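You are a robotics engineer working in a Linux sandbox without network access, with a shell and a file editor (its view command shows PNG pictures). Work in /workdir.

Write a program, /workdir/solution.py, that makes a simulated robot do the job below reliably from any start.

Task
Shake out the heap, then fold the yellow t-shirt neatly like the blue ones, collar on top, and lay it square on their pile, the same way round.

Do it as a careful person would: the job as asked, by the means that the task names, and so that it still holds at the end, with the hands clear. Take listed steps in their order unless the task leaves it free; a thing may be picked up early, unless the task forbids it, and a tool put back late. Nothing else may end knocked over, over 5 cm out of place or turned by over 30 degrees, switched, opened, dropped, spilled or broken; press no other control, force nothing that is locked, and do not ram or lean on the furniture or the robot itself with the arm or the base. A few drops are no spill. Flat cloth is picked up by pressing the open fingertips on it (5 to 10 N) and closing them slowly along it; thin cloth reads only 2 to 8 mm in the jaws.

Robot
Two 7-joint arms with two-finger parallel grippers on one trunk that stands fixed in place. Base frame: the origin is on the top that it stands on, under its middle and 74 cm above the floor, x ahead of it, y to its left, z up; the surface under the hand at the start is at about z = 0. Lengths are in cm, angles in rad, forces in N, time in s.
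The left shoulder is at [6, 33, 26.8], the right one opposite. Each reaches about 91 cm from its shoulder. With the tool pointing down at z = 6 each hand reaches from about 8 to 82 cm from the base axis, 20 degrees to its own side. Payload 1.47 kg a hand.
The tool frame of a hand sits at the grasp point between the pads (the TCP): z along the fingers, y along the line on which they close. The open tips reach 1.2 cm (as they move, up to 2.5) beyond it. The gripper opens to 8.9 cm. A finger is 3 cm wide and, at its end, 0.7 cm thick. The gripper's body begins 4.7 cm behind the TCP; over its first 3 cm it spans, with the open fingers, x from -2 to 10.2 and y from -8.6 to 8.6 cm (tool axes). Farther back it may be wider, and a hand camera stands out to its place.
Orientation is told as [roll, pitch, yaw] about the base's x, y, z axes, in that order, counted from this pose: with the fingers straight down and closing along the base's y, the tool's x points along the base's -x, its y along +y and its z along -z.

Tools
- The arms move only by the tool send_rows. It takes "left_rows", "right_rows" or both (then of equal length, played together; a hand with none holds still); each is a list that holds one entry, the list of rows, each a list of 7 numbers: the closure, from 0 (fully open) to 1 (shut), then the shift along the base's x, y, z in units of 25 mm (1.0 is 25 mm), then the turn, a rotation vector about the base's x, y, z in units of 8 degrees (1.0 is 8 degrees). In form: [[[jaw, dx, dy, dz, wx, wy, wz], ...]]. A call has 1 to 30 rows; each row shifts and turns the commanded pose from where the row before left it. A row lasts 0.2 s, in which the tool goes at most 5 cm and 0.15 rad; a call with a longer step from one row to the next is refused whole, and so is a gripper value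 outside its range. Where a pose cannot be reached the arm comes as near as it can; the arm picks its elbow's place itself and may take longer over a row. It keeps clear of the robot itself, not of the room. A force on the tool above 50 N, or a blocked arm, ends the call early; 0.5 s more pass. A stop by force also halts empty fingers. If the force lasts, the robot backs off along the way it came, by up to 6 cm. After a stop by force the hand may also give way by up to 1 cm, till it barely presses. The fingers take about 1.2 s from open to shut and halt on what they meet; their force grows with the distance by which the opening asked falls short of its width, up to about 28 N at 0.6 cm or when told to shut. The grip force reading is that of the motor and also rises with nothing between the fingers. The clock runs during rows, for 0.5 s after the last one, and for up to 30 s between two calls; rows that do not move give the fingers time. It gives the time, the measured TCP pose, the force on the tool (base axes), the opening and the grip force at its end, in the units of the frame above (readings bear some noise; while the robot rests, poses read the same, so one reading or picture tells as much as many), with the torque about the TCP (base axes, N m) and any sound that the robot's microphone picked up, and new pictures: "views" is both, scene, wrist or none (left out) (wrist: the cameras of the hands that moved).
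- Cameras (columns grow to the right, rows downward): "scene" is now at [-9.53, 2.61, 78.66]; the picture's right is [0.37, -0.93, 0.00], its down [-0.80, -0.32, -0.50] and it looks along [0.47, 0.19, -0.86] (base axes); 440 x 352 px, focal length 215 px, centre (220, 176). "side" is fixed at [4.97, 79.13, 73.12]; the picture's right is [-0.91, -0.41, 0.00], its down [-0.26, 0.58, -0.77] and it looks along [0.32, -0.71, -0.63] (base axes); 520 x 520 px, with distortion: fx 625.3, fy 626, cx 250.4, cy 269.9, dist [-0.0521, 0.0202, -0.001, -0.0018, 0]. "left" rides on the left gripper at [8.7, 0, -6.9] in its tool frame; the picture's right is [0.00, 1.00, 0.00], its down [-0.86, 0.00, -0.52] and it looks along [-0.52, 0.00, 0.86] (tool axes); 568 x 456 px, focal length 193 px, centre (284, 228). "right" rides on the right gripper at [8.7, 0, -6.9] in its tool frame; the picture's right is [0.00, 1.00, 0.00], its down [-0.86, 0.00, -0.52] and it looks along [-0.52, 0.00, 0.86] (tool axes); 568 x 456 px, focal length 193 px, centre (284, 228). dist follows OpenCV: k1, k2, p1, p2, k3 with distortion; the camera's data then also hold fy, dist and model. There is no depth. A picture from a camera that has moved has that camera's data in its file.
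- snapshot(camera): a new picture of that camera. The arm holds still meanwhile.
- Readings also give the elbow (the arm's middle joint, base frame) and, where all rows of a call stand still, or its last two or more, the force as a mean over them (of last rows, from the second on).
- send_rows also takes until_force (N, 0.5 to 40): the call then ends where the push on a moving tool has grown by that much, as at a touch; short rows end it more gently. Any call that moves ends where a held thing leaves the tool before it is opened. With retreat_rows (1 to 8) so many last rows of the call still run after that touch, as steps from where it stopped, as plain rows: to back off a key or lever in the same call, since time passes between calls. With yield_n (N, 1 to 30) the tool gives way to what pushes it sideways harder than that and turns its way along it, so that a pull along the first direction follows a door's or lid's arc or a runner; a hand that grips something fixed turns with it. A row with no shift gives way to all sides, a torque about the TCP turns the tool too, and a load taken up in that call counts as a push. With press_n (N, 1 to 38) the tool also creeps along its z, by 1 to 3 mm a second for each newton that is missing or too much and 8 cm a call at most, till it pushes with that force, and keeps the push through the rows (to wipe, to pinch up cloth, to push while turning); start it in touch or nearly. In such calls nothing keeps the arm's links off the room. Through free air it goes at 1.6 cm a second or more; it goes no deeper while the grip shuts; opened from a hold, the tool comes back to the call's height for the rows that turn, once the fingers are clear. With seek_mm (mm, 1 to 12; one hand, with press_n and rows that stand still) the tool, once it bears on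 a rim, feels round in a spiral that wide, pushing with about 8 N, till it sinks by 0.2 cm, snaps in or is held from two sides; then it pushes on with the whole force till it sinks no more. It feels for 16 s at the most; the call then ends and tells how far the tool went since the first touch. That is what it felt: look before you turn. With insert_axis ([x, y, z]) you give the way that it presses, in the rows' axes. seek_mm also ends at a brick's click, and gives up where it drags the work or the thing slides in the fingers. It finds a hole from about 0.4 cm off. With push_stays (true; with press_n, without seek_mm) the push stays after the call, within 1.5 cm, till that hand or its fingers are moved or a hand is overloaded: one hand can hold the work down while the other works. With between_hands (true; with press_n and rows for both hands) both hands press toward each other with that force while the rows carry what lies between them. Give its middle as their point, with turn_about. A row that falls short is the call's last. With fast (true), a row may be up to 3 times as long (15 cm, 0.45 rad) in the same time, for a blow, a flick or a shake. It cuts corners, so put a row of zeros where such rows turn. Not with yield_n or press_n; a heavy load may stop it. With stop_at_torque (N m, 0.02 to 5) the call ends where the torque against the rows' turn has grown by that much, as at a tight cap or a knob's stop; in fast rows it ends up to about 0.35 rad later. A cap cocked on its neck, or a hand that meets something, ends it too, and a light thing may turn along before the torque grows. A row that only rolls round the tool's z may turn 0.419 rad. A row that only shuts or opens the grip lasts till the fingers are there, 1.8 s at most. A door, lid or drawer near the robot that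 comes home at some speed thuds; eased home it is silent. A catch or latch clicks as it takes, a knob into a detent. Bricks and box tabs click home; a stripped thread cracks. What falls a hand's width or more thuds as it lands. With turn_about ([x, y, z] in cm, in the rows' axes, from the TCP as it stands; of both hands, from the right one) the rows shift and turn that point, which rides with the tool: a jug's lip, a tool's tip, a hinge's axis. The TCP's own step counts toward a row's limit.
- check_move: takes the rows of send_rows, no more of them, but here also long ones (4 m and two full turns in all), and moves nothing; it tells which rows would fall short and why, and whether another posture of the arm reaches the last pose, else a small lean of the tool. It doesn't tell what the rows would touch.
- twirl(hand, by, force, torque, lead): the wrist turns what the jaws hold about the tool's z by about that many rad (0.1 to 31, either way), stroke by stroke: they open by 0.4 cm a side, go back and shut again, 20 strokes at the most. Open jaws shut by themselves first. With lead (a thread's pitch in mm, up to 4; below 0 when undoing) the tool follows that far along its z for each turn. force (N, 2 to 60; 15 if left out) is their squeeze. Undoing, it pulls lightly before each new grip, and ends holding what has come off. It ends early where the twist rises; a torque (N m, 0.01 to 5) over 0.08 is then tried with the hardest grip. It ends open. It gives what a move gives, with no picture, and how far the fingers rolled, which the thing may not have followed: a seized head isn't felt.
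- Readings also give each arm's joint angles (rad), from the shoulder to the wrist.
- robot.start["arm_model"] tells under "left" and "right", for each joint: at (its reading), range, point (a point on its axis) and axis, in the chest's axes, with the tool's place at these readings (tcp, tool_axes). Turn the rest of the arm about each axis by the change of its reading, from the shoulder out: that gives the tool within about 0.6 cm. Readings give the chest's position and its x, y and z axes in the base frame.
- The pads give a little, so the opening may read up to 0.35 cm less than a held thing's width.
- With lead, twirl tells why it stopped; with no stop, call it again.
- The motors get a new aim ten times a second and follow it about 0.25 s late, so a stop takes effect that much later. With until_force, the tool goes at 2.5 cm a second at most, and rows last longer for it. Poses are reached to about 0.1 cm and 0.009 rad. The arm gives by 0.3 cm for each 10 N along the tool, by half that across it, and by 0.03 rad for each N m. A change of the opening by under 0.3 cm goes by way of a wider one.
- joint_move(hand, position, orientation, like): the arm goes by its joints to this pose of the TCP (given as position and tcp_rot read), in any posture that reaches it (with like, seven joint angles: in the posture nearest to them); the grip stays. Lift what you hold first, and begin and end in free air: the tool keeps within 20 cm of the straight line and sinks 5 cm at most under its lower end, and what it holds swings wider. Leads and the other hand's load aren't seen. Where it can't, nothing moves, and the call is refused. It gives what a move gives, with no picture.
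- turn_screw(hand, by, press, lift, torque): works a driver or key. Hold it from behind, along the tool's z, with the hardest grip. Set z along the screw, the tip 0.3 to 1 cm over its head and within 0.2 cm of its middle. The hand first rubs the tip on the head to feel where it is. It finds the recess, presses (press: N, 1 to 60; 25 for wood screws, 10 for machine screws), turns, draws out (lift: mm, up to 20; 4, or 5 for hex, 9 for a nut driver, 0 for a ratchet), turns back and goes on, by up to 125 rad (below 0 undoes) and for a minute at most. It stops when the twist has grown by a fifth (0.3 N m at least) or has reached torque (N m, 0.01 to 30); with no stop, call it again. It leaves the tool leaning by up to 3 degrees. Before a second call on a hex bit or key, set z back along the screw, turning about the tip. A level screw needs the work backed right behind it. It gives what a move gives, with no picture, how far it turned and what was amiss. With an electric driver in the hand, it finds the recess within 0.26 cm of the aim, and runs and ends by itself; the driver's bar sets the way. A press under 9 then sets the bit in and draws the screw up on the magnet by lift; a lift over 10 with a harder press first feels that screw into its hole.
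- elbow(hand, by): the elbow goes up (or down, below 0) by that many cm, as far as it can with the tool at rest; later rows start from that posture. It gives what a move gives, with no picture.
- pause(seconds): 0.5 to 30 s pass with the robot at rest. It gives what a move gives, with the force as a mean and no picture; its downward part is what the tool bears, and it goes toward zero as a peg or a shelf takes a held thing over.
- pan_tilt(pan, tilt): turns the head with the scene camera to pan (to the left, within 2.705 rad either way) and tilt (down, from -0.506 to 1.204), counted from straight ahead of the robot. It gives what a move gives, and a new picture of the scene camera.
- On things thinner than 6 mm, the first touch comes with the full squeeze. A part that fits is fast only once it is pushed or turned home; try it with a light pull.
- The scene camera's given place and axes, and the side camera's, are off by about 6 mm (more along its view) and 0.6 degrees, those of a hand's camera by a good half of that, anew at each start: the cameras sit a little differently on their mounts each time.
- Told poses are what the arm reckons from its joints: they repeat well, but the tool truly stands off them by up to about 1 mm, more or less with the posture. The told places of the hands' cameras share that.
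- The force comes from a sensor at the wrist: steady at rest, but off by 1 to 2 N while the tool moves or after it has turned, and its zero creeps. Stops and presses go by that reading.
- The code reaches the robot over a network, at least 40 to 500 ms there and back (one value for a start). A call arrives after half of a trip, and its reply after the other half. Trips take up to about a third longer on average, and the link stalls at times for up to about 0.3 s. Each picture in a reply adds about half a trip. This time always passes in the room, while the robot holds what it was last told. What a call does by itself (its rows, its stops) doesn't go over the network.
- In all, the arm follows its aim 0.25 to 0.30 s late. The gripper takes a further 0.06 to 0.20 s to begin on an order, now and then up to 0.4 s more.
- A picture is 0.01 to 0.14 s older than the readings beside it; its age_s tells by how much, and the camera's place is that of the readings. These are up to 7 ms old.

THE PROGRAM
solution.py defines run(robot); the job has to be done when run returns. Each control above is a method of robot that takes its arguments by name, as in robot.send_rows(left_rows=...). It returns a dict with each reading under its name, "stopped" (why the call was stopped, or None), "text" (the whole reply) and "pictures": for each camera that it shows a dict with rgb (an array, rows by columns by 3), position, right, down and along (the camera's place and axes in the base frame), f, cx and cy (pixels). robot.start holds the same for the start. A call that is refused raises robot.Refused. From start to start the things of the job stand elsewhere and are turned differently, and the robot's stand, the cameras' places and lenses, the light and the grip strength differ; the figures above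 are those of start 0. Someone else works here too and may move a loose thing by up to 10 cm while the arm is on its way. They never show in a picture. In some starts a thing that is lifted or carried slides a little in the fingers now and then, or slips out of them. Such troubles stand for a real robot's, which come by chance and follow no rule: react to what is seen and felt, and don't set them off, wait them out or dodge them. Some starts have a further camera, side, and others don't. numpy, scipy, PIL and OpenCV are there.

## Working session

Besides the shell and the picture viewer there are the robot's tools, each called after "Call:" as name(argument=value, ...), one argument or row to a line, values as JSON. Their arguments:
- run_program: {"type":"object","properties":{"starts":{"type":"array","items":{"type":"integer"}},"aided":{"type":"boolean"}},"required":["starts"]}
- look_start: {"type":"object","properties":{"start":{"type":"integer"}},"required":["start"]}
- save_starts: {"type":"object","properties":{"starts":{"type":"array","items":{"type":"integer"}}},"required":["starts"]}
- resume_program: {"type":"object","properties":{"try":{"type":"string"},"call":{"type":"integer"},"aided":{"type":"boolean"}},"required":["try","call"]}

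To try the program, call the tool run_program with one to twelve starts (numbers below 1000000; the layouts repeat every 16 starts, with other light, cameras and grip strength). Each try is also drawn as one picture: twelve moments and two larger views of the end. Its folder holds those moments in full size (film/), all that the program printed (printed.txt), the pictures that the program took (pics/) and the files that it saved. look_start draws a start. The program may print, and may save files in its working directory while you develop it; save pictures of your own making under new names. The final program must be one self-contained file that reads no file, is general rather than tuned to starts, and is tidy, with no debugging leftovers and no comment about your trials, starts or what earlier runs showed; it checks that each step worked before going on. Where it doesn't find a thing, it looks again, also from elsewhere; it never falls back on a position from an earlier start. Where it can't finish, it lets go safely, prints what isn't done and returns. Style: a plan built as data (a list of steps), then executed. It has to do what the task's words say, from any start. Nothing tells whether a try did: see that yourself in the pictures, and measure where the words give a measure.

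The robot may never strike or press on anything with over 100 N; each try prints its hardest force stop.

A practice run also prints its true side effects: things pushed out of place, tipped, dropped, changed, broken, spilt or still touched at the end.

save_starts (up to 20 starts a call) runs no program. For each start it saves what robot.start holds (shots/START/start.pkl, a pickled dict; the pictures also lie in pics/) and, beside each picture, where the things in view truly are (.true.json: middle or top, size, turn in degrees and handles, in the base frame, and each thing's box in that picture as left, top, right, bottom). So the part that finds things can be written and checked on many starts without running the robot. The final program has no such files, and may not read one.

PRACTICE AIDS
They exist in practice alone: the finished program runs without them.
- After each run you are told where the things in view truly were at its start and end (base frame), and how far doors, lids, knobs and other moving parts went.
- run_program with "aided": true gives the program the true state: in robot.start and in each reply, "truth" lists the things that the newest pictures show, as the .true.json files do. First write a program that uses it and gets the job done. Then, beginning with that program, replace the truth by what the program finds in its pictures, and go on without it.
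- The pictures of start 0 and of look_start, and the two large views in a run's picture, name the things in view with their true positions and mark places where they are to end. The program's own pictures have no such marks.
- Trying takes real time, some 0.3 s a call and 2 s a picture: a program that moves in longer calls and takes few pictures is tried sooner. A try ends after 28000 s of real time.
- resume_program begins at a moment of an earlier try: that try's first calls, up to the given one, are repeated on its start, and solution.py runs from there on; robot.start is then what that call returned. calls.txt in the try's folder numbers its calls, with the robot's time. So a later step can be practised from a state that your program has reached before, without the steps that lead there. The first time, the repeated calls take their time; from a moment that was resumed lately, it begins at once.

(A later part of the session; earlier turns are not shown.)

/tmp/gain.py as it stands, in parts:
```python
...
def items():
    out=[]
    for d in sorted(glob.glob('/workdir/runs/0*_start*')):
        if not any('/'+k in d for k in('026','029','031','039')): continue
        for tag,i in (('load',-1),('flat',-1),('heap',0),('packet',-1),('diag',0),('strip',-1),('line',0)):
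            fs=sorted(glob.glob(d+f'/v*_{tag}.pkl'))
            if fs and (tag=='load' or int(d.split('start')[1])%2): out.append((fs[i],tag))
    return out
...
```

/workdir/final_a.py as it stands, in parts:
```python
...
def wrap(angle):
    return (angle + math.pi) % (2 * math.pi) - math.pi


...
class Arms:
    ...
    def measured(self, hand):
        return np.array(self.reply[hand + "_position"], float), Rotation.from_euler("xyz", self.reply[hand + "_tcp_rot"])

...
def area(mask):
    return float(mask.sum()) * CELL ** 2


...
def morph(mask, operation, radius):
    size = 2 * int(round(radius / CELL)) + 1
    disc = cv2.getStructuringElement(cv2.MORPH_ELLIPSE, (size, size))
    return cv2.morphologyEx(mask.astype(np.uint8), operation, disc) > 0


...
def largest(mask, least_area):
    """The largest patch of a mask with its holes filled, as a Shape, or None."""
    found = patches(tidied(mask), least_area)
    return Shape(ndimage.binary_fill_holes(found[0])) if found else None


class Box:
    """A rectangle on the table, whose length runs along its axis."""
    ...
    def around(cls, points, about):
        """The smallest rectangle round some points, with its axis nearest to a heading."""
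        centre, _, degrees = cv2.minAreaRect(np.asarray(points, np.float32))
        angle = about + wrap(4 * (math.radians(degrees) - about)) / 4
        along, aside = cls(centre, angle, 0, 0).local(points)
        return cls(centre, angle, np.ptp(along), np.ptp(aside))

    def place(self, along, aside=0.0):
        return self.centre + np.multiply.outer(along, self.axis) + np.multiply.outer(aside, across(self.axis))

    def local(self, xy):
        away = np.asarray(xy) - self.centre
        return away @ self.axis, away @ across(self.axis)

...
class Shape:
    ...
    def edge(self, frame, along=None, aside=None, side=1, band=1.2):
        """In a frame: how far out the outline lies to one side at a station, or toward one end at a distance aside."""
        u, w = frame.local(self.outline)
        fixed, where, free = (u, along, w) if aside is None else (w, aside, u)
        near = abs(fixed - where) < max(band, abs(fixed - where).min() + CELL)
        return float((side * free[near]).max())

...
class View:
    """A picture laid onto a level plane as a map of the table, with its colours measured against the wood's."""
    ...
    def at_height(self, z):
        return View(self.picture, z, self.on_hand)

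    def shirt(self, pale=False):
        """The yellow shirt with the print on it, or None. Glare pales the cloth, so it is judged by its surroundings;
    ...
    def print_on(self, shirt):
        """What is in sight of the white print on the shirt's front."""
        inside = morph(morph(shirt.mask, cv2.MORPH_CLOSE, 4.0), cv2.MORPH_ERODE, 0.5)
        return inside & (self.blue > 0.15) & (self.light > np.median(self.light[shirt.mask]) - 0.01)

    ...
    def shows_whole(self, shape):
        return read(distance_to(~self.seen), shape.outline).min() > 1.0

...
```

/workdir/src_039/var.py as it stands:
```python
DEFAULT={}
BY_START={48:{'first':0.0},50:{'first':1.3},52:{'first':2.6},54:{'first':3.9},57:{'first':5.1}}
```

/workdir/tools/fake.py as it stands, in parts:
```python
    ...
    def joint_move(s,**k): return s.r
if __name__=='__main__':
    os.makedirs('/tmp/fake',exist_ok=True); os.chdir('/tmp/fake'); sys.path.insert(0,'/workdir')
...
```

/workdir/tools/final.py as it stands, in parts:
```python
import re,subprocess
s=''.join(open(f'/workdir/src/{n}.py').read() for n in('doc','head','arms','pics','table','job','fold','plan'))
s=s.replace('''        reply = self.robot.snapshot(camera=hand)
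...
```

```bash
cd /workdir && cat > /tmp/measure.py <<'E'
import sys, glob, json, math, numpy as np, cv2
sys.path.insert(0,'/workdir')
from PIL import Image
import final_a as S
def load(f):
    c=json.load(open(f[:-4]+'.json')); c['rgb']=np.array(Image.open(f).convert('RGB')); return c
def measure(run,s,blue,ymid,hem,top,out,back=1):
    fs=sorted(glob.glob(f'runs/{run}_start{s}/pics/*_left.png'),key=lambda p:int(p.split('/')[-1].split('_')[0]))
    res=[]
    for f in fs[-back:]:
        v=S.View(load(f),6.3); sh=v.shirt(pale=True)
        B=S.Box(blue[:2],math.radians(blue[2]+90),24.4,21.5)
        Y=S.Box.around(sh.outline,B.angle); run_=np.linspace(-.42,.42,15)
        ed=[[sh.edge(B,side=side,band=.4,**{way:B.local(Y.centre)[0 if way=='along' else 1]+k*size}) for k in run_] for way,size in (('aside',Y.width),('along',Y.length)) for side in (1,-1)]
        half=[12.2,12.2,10.75,10.75]
        med=[np.median(e)-h for e,h in zip(ed,half)]; mx=[max(e)-h for e,h in zip(ed,half)]
        hm=B.local(np.mean(hem,0)[:2]); tp=B.local(top[:2]); ym=B.local(ymid[:2]); yc=B.local(Y.centre)
        print(f"{s}: size {Y.length:4.1f}x{Y.width:4.1f} turn {math.degrees(S.wrap(Y.angle-B.angle)):+4.1f} fill {sh.area/Y.length/Y.width:.2f} seen-mid {yc[0]:+.1f},{yc[1]:+.1f} true-mid {ym[0]:+.1f},{ym[1]:+.1f} | edges F/B/L/R med",' '.join(f'{m:+.1f}' for m in med),'max',' '.join(f'{m:+.1f}' for m in mx),f"| hem {hm[0]-12.2:+.1f} collar {tp[0]-12.2:+.1f},{tp[1]:+.1f}")
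T={97:((12.8,61.5,-111),(11.7,62.9),[(24.9,60.8),(22.5,53.4)],(21.1,59.0)),
98:((12.8,57.1,-108),(11.7,57.6),[(26.4,59.0),(23.0,49.3)],(20.8,53.1)),
99:((15.7,66.5,-116),(15.3,66.9),[(28.0,64.0),(25.3,58.5)],(24.6,61.8)),
100:((10.2,73.8,-89),(10.5,74.2),[(21.6,77.1),(22.9,70.6)],(21.7,74.2)),
101:((7.5,66.6,-93),(6.1,66.9),[(20.8,69.0),(20.5,62.0)],(14.8,65.7)),
102:((13.1,76.0,-67),(12.4,75.3),[(23.8,81.9),(26.5,74.4)],(22.6,78.6)),
103:((12.7,62.7,-70),(11.8,63.1),[(21.0,71.8),(26.4,62.2)],(22.1,66.6)),
104:((16.6,96.3,-91),(15.7,96.2),[(27.1,97.5),(27.8,91.5)],(26.1,94.9)),
105:((10.9,74.3,-108),(10.3,74.9),[(22.7,75.0),(20.8,68.2)],(20.3,70.3)),
106:((14.5,64.1,-115),(13.7,64.8),[(26.4,62.7),(23.2,54.6)],(23.8,60.7)),
107:((11.7,57.5,-79),(11.2,57.7),[(23.5,64.7),(26.0,56.6)],(21.3,59.2)),
108:((15.0,99.0,-113),(14.7,99.3),[(26.0,95.5),(24.3,89.0)],(24.0,94.1))}
if __name__=='__main__':
    for s,(b,y,h,t) in T.items(): measure('042',s,np.array(b,float),np.array(y),np.array(h),np.array(t),None,back=2 if s!=101 else 5)
E
timeout 300 python3 /tmp/measure.py
```

```text
97: size 25.4x22.0 turn -0.2 fill 0.94 seen-mid -0.1,+0.5 true-mid -1.5,+0.9 | edges F/B/L/R med +0.3 +0.0 +0.6 -0.4 max +0.5 +0.6 +0.7 -0.2 | hem -0.4 collar -3.6,+0.6
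97: size 25.4x22.0 turn -0.2 fill 0.94 seen-mid -0.0,+0.5 true-mid -1.5,+0.9 | edges F/B/L/R med +0.4 +0.0 +0.6 -0.4 max +0.5 +0.6 +0.7 -0.2 | hem -0.4 collar -3.6,+0.6
98: size 24.9x22.9 turn -0.4 fill 0.93 seen-mid -0.4,+0.2 true-mid -1.2,+0.1 | edges F/B/L/R med -0.5 +0.5 +0.7 -0.3 max -0.2 +0.6 +0.9 +0.6 | hem +0.0 collar -3.4,-1.3
98: size 24.9x22.9 turn -0.4 fill 0.93 seen-mid -0.4,+0.3 true-mid -1.2,+0.1 | edges F/B/L/R med -0.5 +0.5 +0.8 -0.4 max -0.2 +0.6 +1.0 +0.5 | hem +0.0 collar -3.4,-1.3
99: size 24.4x21.0 turn -2.9 fill 0.95 seen-mid +0.1,+0.5 true-mid -0.5,+0.2 | edges F/B/L/R med -0.2 -0.3 +0.1 -0.9 max +0.0 +0.0 +0.7 -0.4 | hem -0.1 collar -2.1,-0.3
99: size 24.4x20.9 turn -2.9 fill 0.95 seen-mid +0.1,+0.5 true-mid -0.5,+0.2 | edges F/B/L/R med -0.3 -0.3 +0.1 -1.1 max +0.0 +0.1 +0.7 -0.4 | hem -0.1 collar -2.1,-0.3
100: size 23.5x20.8 turn -1.0 fill 0.97 seen-mid +1.6,+0.3 true-mid +0.3,+0.4 | edges F/B/L/R med +0.8 -2.1 -0.1 -0.8 max +1.0 -1.9 +0.1 -0.5 | hem -0.2 collar -0.7,+0.2
100: size 23.5x21.0 turn -1.0 fill 0.96 seen-mid +1.6,+0.4 true-mid +0.3,+0.4 | edges F/B/L/R med +0.9 -2.2 -0.1 -0.8 max +1.0 -1.9 +0.1 -0.5 | hem -0.2 collar -0.7,+0.2
101: size 27.1x22.7 turn -1.8 fill 0.77 seen-mid +0.3,-0.0 true-mid -1.4,+0.2 | edges F/B/L/R med +1.1 -3.4 -0.5 -0.0 max +1.7 +1.2 +0.5 +0.6 | hem +1.0 collar -4.9,-0.5
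101: size 25.6x21.5 turn -1.8 fill 0.63 seen-mid -0.3,-0.3 true-mid -1.4,+0.2 | edges F/B/L/R med -0.1 -9.3 -5.3 -0.0 max +0.5 +1.0 -0.5 +0.5 | hem +1.0 collar -4.9,-0.5
101: size 25.5x21.5 turn -1.2 fill 0.65 seen-mid -0.4,-0.4 true-mid -1.4,+0.2 | edges F/B/L/R med -0.1 -8.8 -5.3 -0.1 max +0.3 +1.1 -0.5 +0.4 | hem +1.0 collar -4.9,-0.5
101: size 26.3x22.3 turn -3.2 fill 0.62 seen-mid +0.0,+0.1 true-mid -1.4,+0.2 | edges F/B/L/R med +0.3 -9.1 -0.7 -0.4 max +1.0 +1.3 +0.4 +0.5 | hem +1.0 collar -4.9,-0.5
101: size 27.1x22.5 turn -1.3 fill 0.92 seen-mid +0.2,+0.0 true-mid -1.4,+0.2 | edges F/B/L/R med +1.1 +1.0 +0.1 -0.1 max +1.7 +1.4 +0.5 +0.5 | hem +1.0 collar -4.9,-0.5
102: size 23.9x21.8 turn -5.9 fill 0.93 seen-mid +0.8,-0.6 true-mid -0.9,-0.4 | edges F/B/L/R med +0.1 -1.5 -0.5 +0.6 max +1.2 -0.4 +0.5 +1.2 | hem -0.3 collar -2.4,-1.3
102: size 23.9x21.9 turn -5.9 fill 0.93 seen-mid +0.7,-0.6 true-mid -0.9,-0.4 | edges F/B/L/R med +0.1 -1.6 -0.4 +0.6 max +1.2 -0.3 +0.5 +1.1 | hem -0.3 collar -2.4,-1.3
103: size 24.5x22.7 turn -1.6 fill 0.94 seen-mid +0.9,+0.4 true-mid -0.7,+0.7 | edges F/B/L/R med +0.6 -1.2 +1.0 +0.0 max +0.8 -1.0 +1.3 +0.2 | hem -0.4 collar -2.0,+0.4
103: size 24.5x22.8 turn -1.2 fill 0.94 seen-mid +0.9,+0.5 true-mid -0.7,+0.7 | edges F/B/L/R med +0.6 -1.2 +0.9 +0.1 max +0.8 -1.0 +1.3 +0.2 | hem -0.4 collar -2.0,+0.4
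104: size 23.6x21.2 turn -2.6 fill 0.95 seen-mid +0.1,-0.1 true-mid -0.9,-0.1 | edges F/B/L/R med -0.5 -0.8 -0.4 -0.2 max -0.2 -0.4 +0.1 +0.2 | hem -1.3 collar -2.7,-1.2
104: size 23.6x21.2 turn -2.4 fill 0.95 seen-mid +0.0,-0.1 true-mid -0.9,-0.1 | edges F/B/L/R med -0.5 -0.8 -0.4 -0.4 max -0.1 -0.4 +0.1 +0.2 | hem -1.3 collar -2.7,-1.2
105: size 23.9x21.8 turn -1.4 fill 0.94 seen-mid +0.2,+0.6 true-mid -0.8,+0.4 | edges F/B/L/R med -0.3 -0.8 +0.7 -0.7 max -0.2 -0.3 +0.9 -0.2 | hem -1.0 collar -2.0,-0.9
105: size 23.9x21.8 turn -1.7 fill 0.94 seen-mid +0.3,+0.6 true-mid -0.8,+0.4 | edges F/B/L/R med -0.3 -0.8 +0.7 -0.7 max -0.2 -0.3 +0.9 -0.2 | hem -1.0 collar -2.0,-0.9
106: size 24.5x22.1 turn +1.0 fill 0.95 seen-mid -0.0,-0.0 true-mid -1.0,+0.3 | edges F/B/L/R med -0.1 -0.1 -0.0 +0.2 max +0.0 +0.1 +0.3 +0.4 | hem -0.6 collar -2.3,+0.8
106: size 24.5x22.1 turn +0.8 fill 0.95 seen-mid -0.0,-0.0 true-mid -1.0,+0.3 | edges F/B/L/R med -0.1 -0.1 -0.0 +0.2 max -0.0 +0.1 +0.3 +0.4 | hem -0.6 collar -2.3,+0.8
107: size 25.4x23.0 turn +1.0 fill 0.92 seen-mid +0.6,+0.5 true-mid -0.5,+0.3 | edges F/B/L/R med +0.2 -0.3 +0.6 -0.2 max +1.2 -0.1 +1.2 +0.2 | hem +1.2 collar -2.5,-0.2
107: size 25.4x23.1 turn +1.0 fill 0.92 seen-mid +0.6,+0.5 true-mid -0.5,+0.3 | edges F/B/L/R med +0.2 -0.3 +0.6 -0.1 max +1.2 -0.1 +1.2 +0.2 | hem +1.2 collar -2.5,-0.2
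108: size 24.8x23.7 turn -2.9 fill 0.92 seen-mid +1.3,-0.3 true-mid -0.4,+0.2 | edges F/B/L/R med +1.2 -1.3 +0.6 +0.9 max +1.8 -0.8 +1.2 +1.7 | hem -0.2 collar -2.0,-1.0
108: size 24.9x23.5 turn -3.6 fill 0.93 seen-mid +1.4,-0.3 true-mid -0.4,+0.2 | edges F/B/L/R med +1.3 -1.3 +0.5 +1.0 max +1.9 -0.9 +1.1 +1.7 | hem -0.2 collar -2.0,-1.0
```

```bash
cd /workdir && grep -n "FOLD_LINE\|OVER_THE_HEM\|SHOULDER_BITE\|TAUT_SPREAD\|FOLDED_HEIGHT =" src/*.py; sed -n '/^def end_grips/,/^def fold_across/p' solution.py | head -150
```

```text
src/fold.py:5:FLAP_BITE, SHOULDER_BITE, FOLD_LINE, TAUT_SPREAD = 2.4, 3.4, 1.15, GRIP_SPREAD + 0.2
src/fold.py:6:OVER_THE_HEM = [(-0.7, 0.27), (0.0, 0.38), (0.7, 0.24), (1.0, 0.0)]
src/fold.py:105:    grips = end_grips(job, frame, SHOULDER_BITE,
src/fold.py:109:    radii = {h: FOLD_LINE - frame.local(job.arms.pose[h].p[:2])[0] - 1.0 for h in HANDS}
src/fold.py:110:    job.carry([{h: Pose(at(frame.place(FOLD_LINE + share * radii[h], SIDE[h] * TAUT_SPREAD), rise * radii[h] + 2.2),
src/fold.py:111:                        grips[h].yaw, 1.0) for h in HANDS} for share, rise in OVER_THE_HEM], step=3.0)
src/fold.py:245:    job.carry([{h: Pose(at(top.place(along, SIDE[h] * TAUT_SPREAD), PILE_TOP + rise), grips[h].yaw + turn, 1.0) for h in HANDS}
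src/pics.py:5:BOARD_TOP, PILE_TOP, FOLDED_HEIGHT = 0.9, 4.8, 2.0
def end_grips(job, frame, bite, later):
    """Grips for both hands at the near end of a frame, the cameras turned away from each other."""
    grips = {}
    for hand in HANDS:
        aside = SIDE[hand] * GRIP_SPREAD
        spot = frame.place(bite - job.shirt.edge(frame, aside=aside, side=-1, band=1.0), aside)
        grips[hand] = job.grip(hand, spot, frame.axis, frame.angle, later(hand), camera=frame.angle + SIDE[hand] * math.pi / 2)
    return grips


def fold_across(job):
```

```bash
cd /workdir && cat > /tmp/offs.py <<'E'
import sys, glob, json, math, numpy as np, cv2
sys.path.insert(0,'/workdir')
from PIL import Image
import final_a as S
def load(f):
    c=json.load(open(f[:-4]+'.json')); c['rgb']=np.array(Image.open(f).convert('RGB')); return c
for d in sys.argv[1:]:
    fs=sorted(glob.glob(f'{d}/pics/*_left.png'),key=lambda p:int(p.split('/')[-1].split('_')[0]))[-17:]
    print('==',d)
    for f in fs:
        c=load(f)
        if c['position'][2]<40: continue
        v=S.View(c,1.5); sh=v.shirt()
        if sh is None or not v.shows_whole(sh): continue
        Y=S.Box.around(sh.outline,0.0); z=1.5
        if Y.length<40 and Y.width>22.5 and Y.length>26 and c['along'][0]<-0.38:
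            z=6.3; v=v.at_height(z); sh=v.shirt(pale=True); Y=S.Box.around(sh.outline,0.0)
        if Y.width>27: continue
        pr=v.print_on(sh); b=''
        if S.area(pr)>25:
            bulb=S.largest(S.morph(pr,cv2.MORPH_OPEN,1.5),5.0)
            if bulb: 
                a=Y.local(bulb.centre); b=f'bulb from front {Y.length/2-a[0]:.1f} back {Y.length/2+a[0]:.1f} area {bulb.area:.0f}'
        fr=np.median([sh.edge(Y,aside=a,side=1,band=.4) for a in np.linspace(-8,8,9)]); bk=np.median([sh.edge(Y,aside=a,side=-1,band=.4) for a in np.linspace(-8,8,9)])
        print(f.split('/')[-1][:3],f'z{z} {Y.length:.1f}x{Y.width:.1f} ang {math.degrees(Y.angle):+.0f} front {np.round(Y.place(fr),1)} back {np.round(Y.place(-bk),1)} medlen {fr+bk:.1f}',b)
E
(timeout 400 python3 /tmp/offs.py runs/042_start{97,98,99,100,101,102} > /tmp/o1.txt &  timeout 400 python3 /tmp/offs.py runs/042_start{103,104,105,106,107,108} > /tmp/o2.txt; wait); cat /tmp/o1.txt /tmp/o2.txt
```

```text
== runs/042_start97
172 z1.5 49.0x21.0 ang -3 front [66.2  8.1] back [18.7 10.9] medlen 47.5 
174 z1.5 48.8x21.1 ang -4 front [66.2  8. ] back [18.7 10.9] medlen 47.6 
189 z1.5 24.4x21.4 ang -12 front [69.   6.9] back [45.9 11.8] medlen 23.6 bulb from front 16.1 back 8.3 area 45
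207 z1.5 24.6x21.4 ang -12 front [69.   6.9] back [45.9 11.8] medlen 23.6 bulb from front 16.3 back 8.3 area 45
219 z6.3 25.4x21.9 ang -10 front [41.4 12.8] back [17.1 17.1] medlen 24.7 bulb from front 17.8 back 7.6 area 48
221 z6.3 25.3x21.9 ang -11 front [41.4 12.7] back [17.1 17.6] medlen 24.9 bulb from front 18.0 back 7.4 area 49
228 z6.3 25.5x21.8 ang -22 front [47.4 47.8] back [24.4 57. ] medlen 24.8 bulb from front 18.0 back 7.5 area 50
235 z6.3 25.4x22.0 ang -21 front [24.6 57.4] back [ 1.5 66.4] medlen 24.8 bulb from front 17.7 back 7.7 area 51
237 z6.3 25.4x22.0 ang -21 front [24.7 57.4] back [ 1.6 66.4] medlen 24.8 bulb from front 17.8 back 7.7 area 50
== runs/042_start98
137 z1.5 48.4x22.3 ang -7 front [63.5  2.6] back [17.5  8.6] medlen 46.4 
148 z1.5 48.1x21.2 ang -9 front [63.6  1.9] back [17.4  9. ] medlen 46.8 
151 z1.5 48.1x21.2 ang -9 front [63.6  1.9] back [17.6  8.9] medlen 46.5 
162 z1.5 24.0x21.7 ang -9 front [65.   1.7] back [41.8  5.1] medlen 23.4 bulb from front 16.4 back 7.6 area 45
181 z1.5 24.0x21.7 ang -8 front [65.   1.7] back [41.8  5.2] medlen 23.4 bulb from front 16.5 back 7.6 area 45
193 z6.3 24.8x22.8 ang -6 front [37.6  6. ] back [13.4  8.5] medlen 24.4 bulb from front 17.9 back 6.8 area 47
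195 z6.3 24.8x22.8 ang -6 front [37.6  6. ] back [13.4  8.5] medlen 24.4 bulb from front 18.0 back 6.8 area 46
202 z6.3 25.0x22.9 ang -17 front [47.3 45.9] back [23.8 53.2] medlen 24.6 bulb from front 18.1 back 6.8 area 50
209 z6.3 24.9x22.9 ang -18 front [24.  53.6] back [ 0.8 61.3] medlen 24.5 bulb from front 18.1 back 6.8 area 50
211 z6.3 24.9x22.9 ang -18 front [24.  53.7] back [ 0.8 61.4] medlen 24.4 bulb from front 18.1 back 6.8 area 49
== runs/042_start99
156 z1.5 47.9x25.9 ang +4 front [68.8 12.8] back [22.5  9.7] medlen 46.4 
168 z1.5 48.0x20.6 ang +1 front [69.   9.3] back [22.5  8.1] medlen 46.5 
170 z1.5 48.0x20.6 ang +1 front [69.1  9.3] back [22.6  8.1] medlen 46.6 
180 z1.5 23.8x20.5 ang +0 front [70.8  9.5] back [47.8  9.5] medlen 23.0 bulb from front 15.5 back 8.3 area 46
199 z1.5 23.8x20.2 ang +0 front [71.   9.4] back [47.8  9.4] medlen 23.2 bulb from front 15.5 back 8.2 area 46
211 z6.3 24.2x20.8 ang +0 front [42.8  9.6] back [19.   9.6] medlen 23.8 bulb from front 16.7 back 7.6 area 44
213 z6.3 24.2x20.8 ang +0 front [42.8  9.6] back [19.   9.6] medlen 23.8 bulb from front 16.7 back 7.6 area 45
220 z6.3 24.4x21.0 ang -9 front [47.1 63.4] back [23.6 67. ] medlen 23.8 bulb from front 16.9 back 7.5 area 48
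227 z6.3 24.4x21.0 ang -29 front [26.4 61.2] back [ 5.5 72.7] medlen 23.8 bulb from front 16.8 back 7.6 area 48
229 z6.3 24.4x20.9 ang -29 front [26.4 61.2] back [ 5.5 72.7] medlen 23.8 bulb from front 16.8 back 7.7 area 50
== runs/042_start100
133 z1.5 48.3x20.3 ang -1 front [67. 11.] back [20.7 11.4] medlen 46.4 
135 z1.5 48.3x20.3 ang -1 front [67. 11.] back [20.7 11.5] medlen 46.4 
145 z1.5 22.4x20.7 ang -4 front [70.2 10.8] back [48.6 12.2] medlen 21.6 bulb from front 13.4 back 9.0 area 42
165 z1.5 22.4x20.6 ang -5 front [70.2 10.6] back [48.7 12.3] medlen 21.6 bulb from front 13.5 back 8.9 area 42
178 z1.5 25.8x23.2 ang -3 front [44.7 12.9] back [19.3 14.3] medlen 25.4 bulb from front 16.7 back 9.1 area 56
180 z1.5 25.9x23.2 ang -3 front [44.7 13. ] back [19.3 14.4] medlen 25.5 bulb from front 16.8 back 9.1 area 57
187 z1.5 25.8x23.0 ang +0 front [41.8 73.8] back [16.2 73.8] medlen 25.5 bulb from front 16.8 back 9.0 area 58
193 z1.5 25.8x23.0 ang +0 front [23.8 74.2] back [-1.8 74.2] medlen 25.5 bulb from front 16.7 back 9.1 area 58
195 z1.5 26.0x23.0 ang +0 front [23.5 74.2] back [-1.8 74.2] medlen 25.2 bulb from front 16.7 back 9.3 area 58
== runs/042_start101
175 z1.5 24.8x21.7 ang -5 front [65.2  1.2] back [40.8  3.4] medlen 24.5 bulb from front 18.2 back 6.6 area 45
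195 z1.5 24.9x21.8 ang -5 front [65.2  1.2] back [40.8  3.4] medlen 24.5 bulb from front 18.3 back 6.6 area 44
207 z6.3 25.6x22.2 ang -6 front [37.6  3.7] back [12.8  6.3] medlen 25.0 bulb from front 19.9 back 5.8 area 43
209 z6.3 25.4x22.1 ang -6 front [37.7  3.6] back [12.8  6.3] medlen 25.0 bulb from front 19.7 back 5.7 area 43
216 z6.3 25.2x22.2 ang -5 front [53.  62.1] back [28.4 64.2] medlen 24.7 
218 z1.5 29.0x24.4 ang -6 front [52.8 61.9] back [25.1 64.9] medlen 27.9 
225 z6.3 25.5x21.5 ang -4 front [19.5 65.3] back [ 3.9 66.5] medlen 15.6 
231 z6.3 25.6x21.5 ang -5 front [19.5 65.2] back [ 4.6 66.5] medlen 15.0 
233 z6.3 25.5x21.5 ang -4 front [19.5 65.3] back [ 4.  66.5] medlen 15.5 
== runs/042_start102
134 z1.5 48.5x21.1 ang -10 front [64.1  3.2] back [17.6 11. ] medlen 47.1 
136 z1.5 48.5x21.1 ang -10 front [64.1  3.1] back [17.8 10.9] medlen 47.0 
147 z1.5 23.8x21.7 ang -8 front [65.2  3.2] back [42.   6.3] medlen 23.4 bulb from front 15.6 back 8.3 area 41
167 z1.5 23.9x21.7 ang -8 front [65.3  3.2] back [42.   6.3] medlen 23.5 bulb from front 15.7 back 8.2 area 41
177 z1.5 23.7x21.4 ang -9 front [65.3  2.6] back [42.2  6.3] medlen 23.4 bulb from front 16.1 back 7.6 area 41
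189 z6.3 23.8x21.8 ang -11 front [37.8  7.9] back [14.8 12.5] medlen 23.4 bulb from front 17.0 back 6.9 area 41
191 z6.3 23.8x21.7 ang -11 front [37.8  7.9] back [14.9 12.5] medlen 23.3 bulb from front 16.9 back 6.9 area 41
198 z6.3 23.7x21.8 ang +5 front [44.5 44. ] back [21.3 41.9] medlen 23.4 bulb from front 16.9 back 6.9 area 42
205 z6.3 23.9x21.8 ang +17 front [25.1 79.1] back [ 2.8 72.3] medlen 23.3 bulb from front 16.9 back 6.9 area 42
207 z6.3 23.9x21.9 ang +17 front [25.1 79.1] back [ 2.8 72.3] medlen 23.4 bulb from front 16.9 back 7.0 area 43
== runs/042_start103
121 z1.5 48.2x26.9 ang -3 front [67.1  5.5] back [21.   8.3] medlen 46.2 
133 z1.5 48.8x21.8 ang -7 front [67.3  2.8] back [21.2  8.2] medlen 46.5 
135 z1.5 48.5x21.8 ang -6 front [67.4  2.9] back [21.1  8. ] medlen 46.5 
146 z1.5 24.2x22.6 ang -9 front [69.7  1.9] back [47.   5.6] medlen 23.0 bulb from front 15.4 back 8.8 area 44
165 z1.5 23.9x22.7 ang -8 front [69.8  2.2] back [46.9  5.6] medlen 23.2 bulb from front 15.2 back 8.7 area 43
177 z6.3 24.6x22.7 ang -8 front [41.9  7.1] back [18.3 10.4] medlen 23.8 bulb from front 17.0 back 7.7 area 46
180 z6.3 24.5x22.8 ang -8 front [41.8  7.2] back [18.2 10.4] medlen 23.8 bulb from front 16.9 back 7.6 area 47
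187 z6.3 24.6x22.7 ang +9 front [43.9 66.1] back [20.4 62.1] medlen 23.9 bulb from front 17.1 back 7.5 area 49
194 z6.3 24.5x22.7 ang +18 front [24.6 67.2] back [ 2.2 59.7] medlen 23.6 bulb from front 16.9 back 7.6 area 48
196 z6.3 24.5x22.8 ang +19 front [24.6 67.3] back [ 2.2 59.6] medlen 23.7 bulb from front 16.9 back 7.6 area 48
== runs/042_start104
099 z1.5 48.1x26.6 ang -5 front [68.9 32.8] back [22.6 37.1] medlen 46.5 
111 z1.5 48.3x20.0 ang -9 front [68.7 29. ] back [22.8 36.7] medlen 46.5 
113 z1.5 48.4x20.0 ang -10 front [68.7 28.9] back [22.9 36.8] medlen 46.5 
124 z1.5 23.6x20.6 ang -13 front [71.  28.1] back [48.8 33.4] medlen 22.9 bulb from front 14.7 back 9.0 area 40
150 z1.5 23.6x20.5 ang -13 front [71.  28.1] back [48.8 33.5] medlen 22.9 bulb from front 14.8 back 8.8 area 40
162 z6.3 24.0x20.9 ang -16 front [43.8 35. ] back [21.2 41.6] medlen 23.6 bulb from front 16.5 back 7.5 area 46
164 z6.3 23.9x20.9 ang -16 front [43.9 35.1] back [21.2 41.5] medlen 23.6 bulb from front 16.5 back 7.5 area 46
171 z6.3 23.6x21.0 ang -11 front [42.6 89.3] back [19.8 93.7] medlen 23.2 bulb from front 16.0 back 7.6 area 49
== runs/042_start105
159 z1.5 48.4x26.8 ang -2 front [65.9 10.8] back [19.  12.8] medlen 47.0 
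170 z1.5 48.7x20.6 ang -6 front [65.8  7.3] back [19.3 12.5] medlen 46.9 
172 z1.5 48.6x20.6 ang -6 front [65.9  7.4] back [19.2 12.4] medlen 46.9 
183 z1.5 23.4x21.1 ang -7 front [67.5  7.9] back [44.7 10.8] medlen 22.9 bulb from front 14.6 back 8.7 area 43
201 z1.5 23.4x21.1 ang -7 front [67.5  8. ] back [44.7 10.8] medlen 23.0 bulb from front 14.7 back 8.7 area 44
213 z6.3 24.0x21.8 ang -7 front [39.8 10.4] back [16.7 13.3] medlen 23.2 bulb from front 16.1 back 7.9 area 48
215 z6.3 24.0x21.8 ang -7 front [39.8 10.5] back [16.7 13.1] medlen 23.2 bulb from front 16.0 back 8.0 area 48
222 z6.3 24.0x22.0 ang -19 front [53.3 60.3] back [31. 68.] medlen 23.5 bulb from front 16.1 back 7.9 area 54
228 z6.3 23.9x21.8 ang -19 front [22.2 70.9] back [ 0.2 78.7] medlen 23.4 bulb from front 15.8 back 8.2 area 55
230 z6.3 23.9x21.8 ang -20 front [22.3 70.9] back [ 0.3 78.7] medlen 23.3 bulb from front 15.8 back 8.1 area 55
== runs/042_start106
120 z1.5 49.2x23.0 ang +0 front [69.2  8. ] back [22.2  8. ] medlen 47.0 
132 z1.5 48.7x20.9 ang -3 front [69.3  6.3] back [22.4  8.5] medlen 47.0 
134 z1.5 48.7x20.9 ang -3 front [69.3  6.4] back [22.4  8.5] medlen 47.0 
144 z1.5 23.8x21.5 ang -1 front [70.5  6.8] back [47.3  7.3] medlen 23.2 bulb from front 15.7 back 8.1 area 48
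163 z1.5 23.8x21.6 ang -1 front [70.5  6.8] back [47.3  7.2] medlen 23.2 bulb from front 15.7 back 8.1 area 47
176 z6.3 24.2x22.0 ang +0 front [42.2  7.8] back [18.2  7.8] medlen 24.0 bulb from front 16.6 back 7.6 area 50
178 z6.3 24.2x22.0 ang +0 front [42.2  7.8] back [18.2  7.8] medlen 24.0 bulb from front 16.6 back 7.6 area 50
185 z6.3 24.5x22.0 ang -11 front [49.2 52.9] back [25.3 57.5] medlen 24.3 bulb from front 16.7 back 7.8 area 53
191 z6.3 24.5x22.1 ang -24 front [25.5 59.2] back [ 3.4 69. ] medlen 24.2 bulb from front 16.6 back 8.0 area 53
193 z6.3 24.5x22.1 ang -24 front [25.5 59.1] back [ 3.4 69.1] medlen 24.2 bulb from front 16.6 back 7.9 area 54
== runs/042_start107
484 z1.5 48.2x27.0 ang -8 front [62.5 -4. ] back [16.   2.1] medlen 46.9 
495 z1.5 48.6x21.4 ang -11 front [62.4 -7.2] back [16.2  1.8] medlen 47.1 
497 z1.5 48.6x21.4 ang -11 front [62.4 -7.2] back [16.2  1.8] medlen 47.1 
511 z1.5 24.3x22.1 ang -10 front [63.6 -7.1] back [40.4 -3. ] medlen 23.5 bulb from front 16.1 back 8.2 area 45
534 z1.5 24.4x22.1 ang -10 front [63.6 -7.1] back [40.4 -3.1] medlen 23.5 bulb from front 16.2 back 8.2 area 45
545 z6.3 25.7x22.7 ang -10 front [35.1 -2.1] back [11.2  2.2] medlen 24.2 bulb from front 18.3 back 7.4 area 45
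547 z6.3 25.6x22.8 ang -9 front [35.1 -1.9] back [11.2  2.1] medlen 24.2 bulb from front 18.3 back 7.3 area 44
553 z6.3 25.3x22.9 ang -2 front [49.3 54.2] back [25.2 54.9] medlen 24.2 bulb from front 18.4 back 7.0 area 50
560 z6.3 25.4x23.0 ang +12 front [23.8 60.5] back [-0.1 55.5] medlen 24.4 bulb from front 18.1 back 7.3 area 49
562 z6.3 25.4x23.1 ang +12 front [23.8 60.6] back [-0.1 55.5] medlen 24.4 bulb from front 18.1 back 7.3 area 49
== runs/042_start108
115 z1.5 49.3x22.2 ang -11 front [68.9 27.5] back [22.4 36.8] medlen 47.4 
117 z1.5 49.2x22.1 ang -11 front [68.8 27.6] back [22.4 36.8] medlen 47.3 
129 z1.5 23.9x22.7 ang -8 front [70.8 27.8] back [47.8 31.1] medlen 23.2 bulb from front 16.1 back 7.8 area 43
154 z1.5 23.8x22.9 ang -7 front [70.8 28.1] back [47.7 31. ] medlen 23.3 bulb from front 16.1 back 7.7 area 42
166 z6.3 25.0x23.3 ang -11 front [43.2 32.5] back [19.2 37.3] medlen 24.5 bulb from front 17.8 back 7.2 area 43
168 z6.3 24.9x23.3 ang -11 front [43.2 32.5] back [19.2 37.3] medlen 24.5 bulb from front 17.8 back 7.1 area 43
175 z1.5 27.1x25.6 ang -27 front [57.3 78.9] back [33.5 90.8] medlen 26.6 bulb from front 19.4 back 7.7 area 57
181 z6.3 24.8x23.7 ang -26 front [27.1 92.9] back [  5.  103.6] medlen 24.5 bulb from front 17.9 back 6.9 area 48
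183 z6.3 24.9x23.5 ang -27 front [27.1 92.7] back [  5.2 103.7] medlen 24.5 bulb from front 18.0 back 7.0 area 49
```

```bash
cd /workdir; for r in $(ls runs | sed 's/_.*//' | sort -u); do d=$(ls -d runs/${r}_* | head -1); n=$(ls -d runs/${r}_* | wc -l); echo "$r n=$n $(basename $d) $(stat -c %y $d/calls.txt | cut -c9-16) | $(grep -h "OVER_THE_HEM =\|FOLD_LINE.* = " $d/solution.py | tr '\n' ' ' | cut -c1-200)"; done
```

```text
002 n=1 002_start1  | 
003 n=1 003_start1 01 00:00 | 
004 n=1 004_start1 01 00:00 | 
005 n=4 005_start1 01 00:00 | 
006 n=1 006_start3 01 00:00 | 
007 n=12 007_start0 01 00:00 | 
008 n=12 008_start0 01 00:00 | 
009 n=1 009_start7 01 00:00 | 
010 n=1 010_start7 01 00:00 | 
011 n=1 011_start7 01 00:00 | 
012 n=1 012_start7 01 00:00 | 
013 n=1 013_start7 01 00:00 | 
014 n=1 014_start7 01 00:00 | 
015 n=1 015_start7 01 00:00 | 
016 n=1 016_start7 01 00:00 | 
017 n=1 017_start7 01 00:00 | 
018 n=1 018_start7 01 00:00 | 
019 n=1 019_start7 01 00:00 | 
020 n=1 020_start7 01 00:00 | 
021 n=8 021_start0 01 00:00 | 
022 n=8 022_start10 01 00:00 | 
023 n=12 023_start0 01 00:00 | 
024 n=1 024_start1 01 00:00 | 
025 n=1 025_start5 01 00:00 | 
026 n=12 026_start0 01 00:00 | 
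027 n=12 027_start0 01 00:00 | 
029 n=12 029_start16 01 00:00 | 
031 n=12 031_start32 01 00:00 | 
032 n=1 032_start35 01 00:00 | 
033 n=1 033_start35 01 00:00 | 
034 n=1 034_start35 01 00:00 | 
035 n=1 035_start35 01 00:00 | 
036 n=1 036_start35 01 00:00 | 
037 n=1 037_start35 01 00:00 | 
039 n=12 039_start48 01 00:00 | FLAP_BITE, SHOULDER_BITE, FOLD_LINE = 2.4, 3.4, 1.15 
041 n=8 041_start64 01 00:00 | FLAP_BITE, SHOULDER_BITE, FOLD_LINE = 2.4, 3.4, 1.15 
042 n=12 042_start100 01 00:00 | FLAP_BITE, SHOULDER_BITE, FOLD_LINE, TAUT_SPREAD = 2.4, 3.4, 1.15, GRIP_SPREAD + 0.2 OVER_THE_HEM = [(-0.7, 0.27), (0.0, 0.38), (0.7, 0.24), (1.0, 0.0)] stat: cannot statx 'runs/002_start1/calls.txt': No such file or directory
grep: runs/002_start1/solution.py: No such file or directory
```

```bash
cd /workdir && prev=""; for r in $(ls runs | sed 's/_.*//' | sort -u); do d=$(ls -d runs/${r}_* | head -1); t=$(sed -n '/^def fold_across/,/^def /p' $d/solution.py | grep -v '"""' | grep -i "radi\|carry\|stroke\|arc\|let_go\|rise\|V\[\|VAR" ); if [ -n "$t" ] && [ "$t" != "$prev" ]; then echo "--- $r"; echo "$t" | cut -c1-190; fi; prev="$t"; done | head -120; cat src/known.py | head -40; cat src/var.py | head -30
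```

```text
--- 023
    job.carry([{h: Pose(at(frame.place(0.3 + share * arms_[h], SIDE[h] * (GRIP_SPREAD + 0.2)), rise * arms_[h] + 2.2), grips[h].yaw, 1.0)
                for h in HANDS} for share, rise in ((-0.7, 0.36), (0.0, 0.78), (0.7, 0.42), (1.0, 0.0))], step=3.0)
    stroke_out(job, HANDS, frame.axis, 1.2, 3.5)
--- 024
    fold = V["over"] / 2 + 0.3
    radii = {h: fold - frame.local(job.arms.pose[h].p[:2])[0] - 1.0 for h in HANDS}
    job.carry([{h: Pose(at(frame.place(fold + share * radii[h], SIDE[h] * (GRIP_SPREAD + 0.2)), rise * radii[h] + 2.2), grips[h].yaw, 1.0)
                for h in HANDS} for share, rise in ((-0.7, 0.36), (0.0, 0.78), (0.7, 0.42), (1.0, 0.0))], step=3.0)
    stroke_out(job, HANDS, frame.axis, 1.2, 3.5)
--- 027
    grips = end_grips(job, frame, V["end_bite"], lambda h: [(at(frame.place(frame.length / 2 - 5.0, SIDE[h] * GRIP_SPREAD), 2.0), 0.0)])
    fold = V["over"] / 2 + 0.3
    radii = {h: fold - frame.local(job.arms.pose[h].p[:2])[0] - 1.0 for h in HANDS}
    job.carry([{h: Pose(at(frame.place(fold + share * radii[h], SIDE[h] * (GRIP_SPREAD + 0.2)), rise * radii[h] + 2.2), grips[h].yaw, 1.0)
                for h in HANDS} for share, rise in ((-0.7, 0.36), (0.0, 0.78), (0.7, 0.42), (1.0, 0.0))], step=3.0)
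    job.stroke_out(dict.fromkeys(HANDS, frame.axis), 1.2, 3.5)
--- 029
    grips = end_grips(job, frame, V["end_bite"], lambda h: [(at(frame.place(frame.length / 2 - 5.0, SIDE[h] * GRIP_SPREAD), 2.0), 0.0)])
    fold = V["over"] / 2 + 0.3
    radii = {h: fold - frame.local(job.arms.pose[h].p[:2])[0] - 1.0 for h in HANDS}
    job.carry([{h: Pose(at(frame.place(fold + share * radii[h], SIDE[h] * (GRIP_SPREAD + 0.2)), rise * radii[h] + 2.2), grips[h].yaw, 1.0)
                for h in HANDS} for share, rise in zip((-0.7, 0.0, 0.7, 1.0), (*V["arc"], 0.0))], step=3.0)
    job.stroke_out(dict.fromkeys(HANDS, frame.axis), 1.2, 3.5)
--- 039
    radii = {h: FOLD_LINE - frame.local(job.arms.pose[h].p[:2])[0] - 1.0 for h in HANDS}
    job.carry([{h: Pose(at(frame.place(FOLD_LINE + share * radii[h], SIDE[h] * (GRIP_SPREAD + 0.2)), rise * radii[h] + 2.2), grips[h].yaw, 1.0)
                for h in HANDS} for share, rise in ((-0.7, 0.27), (0.0, 0.38), (0.7, 0.24), (1.0, 0.0))], step=3.0)
    job.stroke_out(dict.fromkeys(HANDS, frame.axis), 1.2, 3.5)
--- 042
    radii = {h: FOLD_LINE - frame.local(job.arms.pose[h].p[:2])[0] - 1.0 for h in HANDS}
    job.carry([{h: Pose(at(frame.place(FOLD_LINE + share * radii[h], SIDE[h] * TAUT_SPREAD), rise * radii[h] + 2.2),
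                        grips[h].yaw, 1.0) for h in HANDS} for share, rise in OVER_THE_HEM], step=3.0)
    job.stroke_out(dict.fromkeys(HANDS, frame.axis), 1.2, 3.5)
KNOWN={23628: 0, 22094: 1, 21027: 2, 21365: 3, 22224: 4, 21721: 5, 23447: 6, 20412: 7, 23969: 8, 22170: 9, 21680: 10, 17944: 11, 24289: 12, 21538: 13, 22029: 14, 24157: 15, 23546: 16, 21893: 17, 20681: 18, 21121: 19, 21906: 20, 20552: 21, 22309: 22, 20030: 23, 23707: 24, 22817: 25, 21261: 26, 17855: 27, 23790: 28, 20986: 29, 22276: 30, 22928: 31, 23726: 32, 21800: 33, 21532: 34, 20485: 35, 21648: 36, 19643: 39, 24018: 40, 21858: 41, 21502: 42, 23948: 44, 22794: 46, 23533: 47, 24699: 48, 22250: 49, 20934: 50, 20636: 51, 21832: 52, 21153: 53, 22685: 54, 20020: 55, 23851: 56, 21804: 57, 21244: 58, 23968: 60, 24671: 64, 21993: 65, 21394: 66, 23718: 72, 24522: 76, 23612: 80, 24085: 88, 23672: 92}
DEFAULT={}sed: can't read runs/002_start1/solution.py: No such file or directory
```

```bash
cd /workdir && for r in 024_start1 025_start5 026_start0 027_start0 029_start16 031_start32 032_start35 033_start35 034_start35 035_start35 036_start35 037_start35; do echo "--- $r: $(wc -l < runs/$r/calls.txt) calls, first: $(head -1 runs/$r/calls.txt | cut -c1-80)"; grep -n '^DEFAULT\|^VARIANTS\|^VAR\b\|"arc"\|"over"' runs/$r/solution.py | grep -v 'job.carry\|for share\|fold = ' | cut -c1-420; done; head -12 runs/033_start35/printed.txt | cut -c1-200
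```

```text
--- 024_start1: 15 calls, first: 1 6.4 s send_rows
1364:VARIANTS=[{}]
1382:DEFAULT={'short':1.0,'z':1.6,'stroke':3.0,'sleeve':0.25,'hem_in':2.0,'hem_half':8.5,'pull':0.0,'pair':False,'over':1.5}
1383:VARIANTS=[{}]
--- 025_start5: 15 calls, first: 1 6.5 s send_rows
1364:VARIANTS=[{}]
1382:DEFAULT={'short':1.0,'z':1.6,'stroke':3.0,'sleeve':0.25,'hem_in':2.0,'hem_half':8.5,'pull':0.0,'pair':False,'over':1.5}
1383:VARIANTS=[{}]
--- 026_start0: 222 calls, first: 1 6.4 s send_rows
1400:VARIANTS=[{}]
1421:DEFAULT={'short':1.0,'z':1.6,'stroke':3.0,'sleeve':0.25,'hem_in':2.0,'hem_half':8.5,'pull':0.0,'pair':False,'over':1.5,
--- 027_start0: 136 calls, first: 1 6.5 s send_rows
1572:VARIANTS=[{}]
1593:DEFAULT={'sleeve_end':26.0,'sleeve_bite':2.2,'sleeve_drop':10.0,'hem_bite':2.4,'hem_z':None,'hem_way':0.0,'hem_over':1.2,'end_bite':3.0,'over':2.0,'load_end':2.0}
--- 029_start16: 332 calls, first: 1 6.5 s send_rows
1584:VARIANTS=[{}]
1605:DEFAULT={'sleeve_end':26.0,'sleeve_bite':2.2,'sleeve_drop':10.0,'hem_bite':2.4,'hem_z':0.65,'hem_way':0.3,'hem_over':1.0,'hem_over_pair':0.3,'end_bite':3.8,'over':1.2,'load_end':2.4,'arc':(0.36,0.78,0.42)}
--- 031_start32: 198 calls, first: 1 6.4 s send_rows
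1621:VARIANTS=[{}]
1642:DEFAULT={'sleeve_end':26.0,'sleeve_bite':2.2,'sleeve_drop':10.0,'hem_bite':2.4,'hem_z':0.65,'hem_way':0.3,'end_bite':3.1,'over':1.7,'load_end':2.4,'arc':(0.27,0.38,0.24),'unwind':1.9}
--- 032_start35: 133 calls, first: 1 6.4 s send_rows
1620:VARIANTS=[{}]
1641:DEFAULT={'sleeve_end':26.0,'sleeve_bite':2.2,'sleeve_drop':10.0,'hem_bite':2.4,'hem_z':0.65,'hem_way':0.3,'end_bite':3.1,'over':1.7,'load_end':2.4,'arc':(0.27,0.38,0.24),'unwind':1.9,
--- 033_start35: 144 calls, first: 1 6.4 s send_rows
1620:VARIANTS=[{}]
1641:DEFAULT={'sleeve_end':26.0,'sleeve_bite':2.2,'sleeve_drop':10.0,'hem_bite':2.4,'hem_z':0.65,'hem_way':0.3,'end_bite':3.1,'over':1.7,'load_end':2.4,'arc':(0.27,0.38,0.24),'unwind':1.9,
--- 034_start35: 157 calls, first: 1 6.4 s send_rows
1620:VARIANTS=[{}]
1641:DEFAULT={'sleeve_end':26.0,'sleeve_bite':2.2,'sleeve_drop':10.0,'hem_bite':2.4,'hem_z':0.65,'hem_way':0.3,'end_bite':3.1,'over':1.7,'load_end':2.4,'arc':(0.27,0.38,0.24),'unwind':1.9,
--- 035_start35: 145 calls, first: 1 6.4 s send_rows
1620:VARIANTS=[{}]
1641:DEFAULT={'sleeve_end':26.0,'sleeve_bite':2.2,'sleeve_drop':10.0,'hem_bite':2.4,'hem_z':0.65,'hem_way':0.3,'end_bite':3.1,'over':1.7,'load_end':2.4,'arc':(0.27,0.38,0.24),'unwind':1.9,
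1645:DEFAULT.update(load_step=1.0)
--- 036_start35: 145 calls, first: 1 6.4 s send_rows
1620:VARIANTS=[{}]
1641:DEFAULT={'sleeve_end':26.0,'sleeve_bite':2.2,'sleeve_drop':10.0,'hem_bite':2.4,'hem_z':0.65,'hem_way':0.3,'end_bite':3.1,'over':1.7,'load_end':2.4,'arc':(0.27,0.38,0.24),'unwind':1.9,
1645:DEFAULT.update(load_step=2.0, load_path=((19.0,1.5),(17.0,9.0),(14.0,17.0),(10.5,21.0),(6.0,19.0),(0.0,13.5),(-6.0,6.0)))
--- 037_start35: 145 calls, first: 1 6.4 s send_rows
1620:VARIANTS=[{}]
1641:DEFAULT={'sleeve_end':26.0,'sleeve_bite':2.2,'sleeve_drop':10.0,'hem_bite':2.4,'hem_z':0.65,'hem_way':0.3,'end_bite':3.1,'over':1.7,'load_end':2.4,'arc':(0.27,0.38,0.24),'unwind':1.9,
1645:DEFAULT.update(load_step=1.6, load_path=((18.5,1.5),(15.0,7.5),(11.0,13.5),(7.0,17.5),(3.0,16.5),(-2.0,11.0),(-6.5,5.0)))
```

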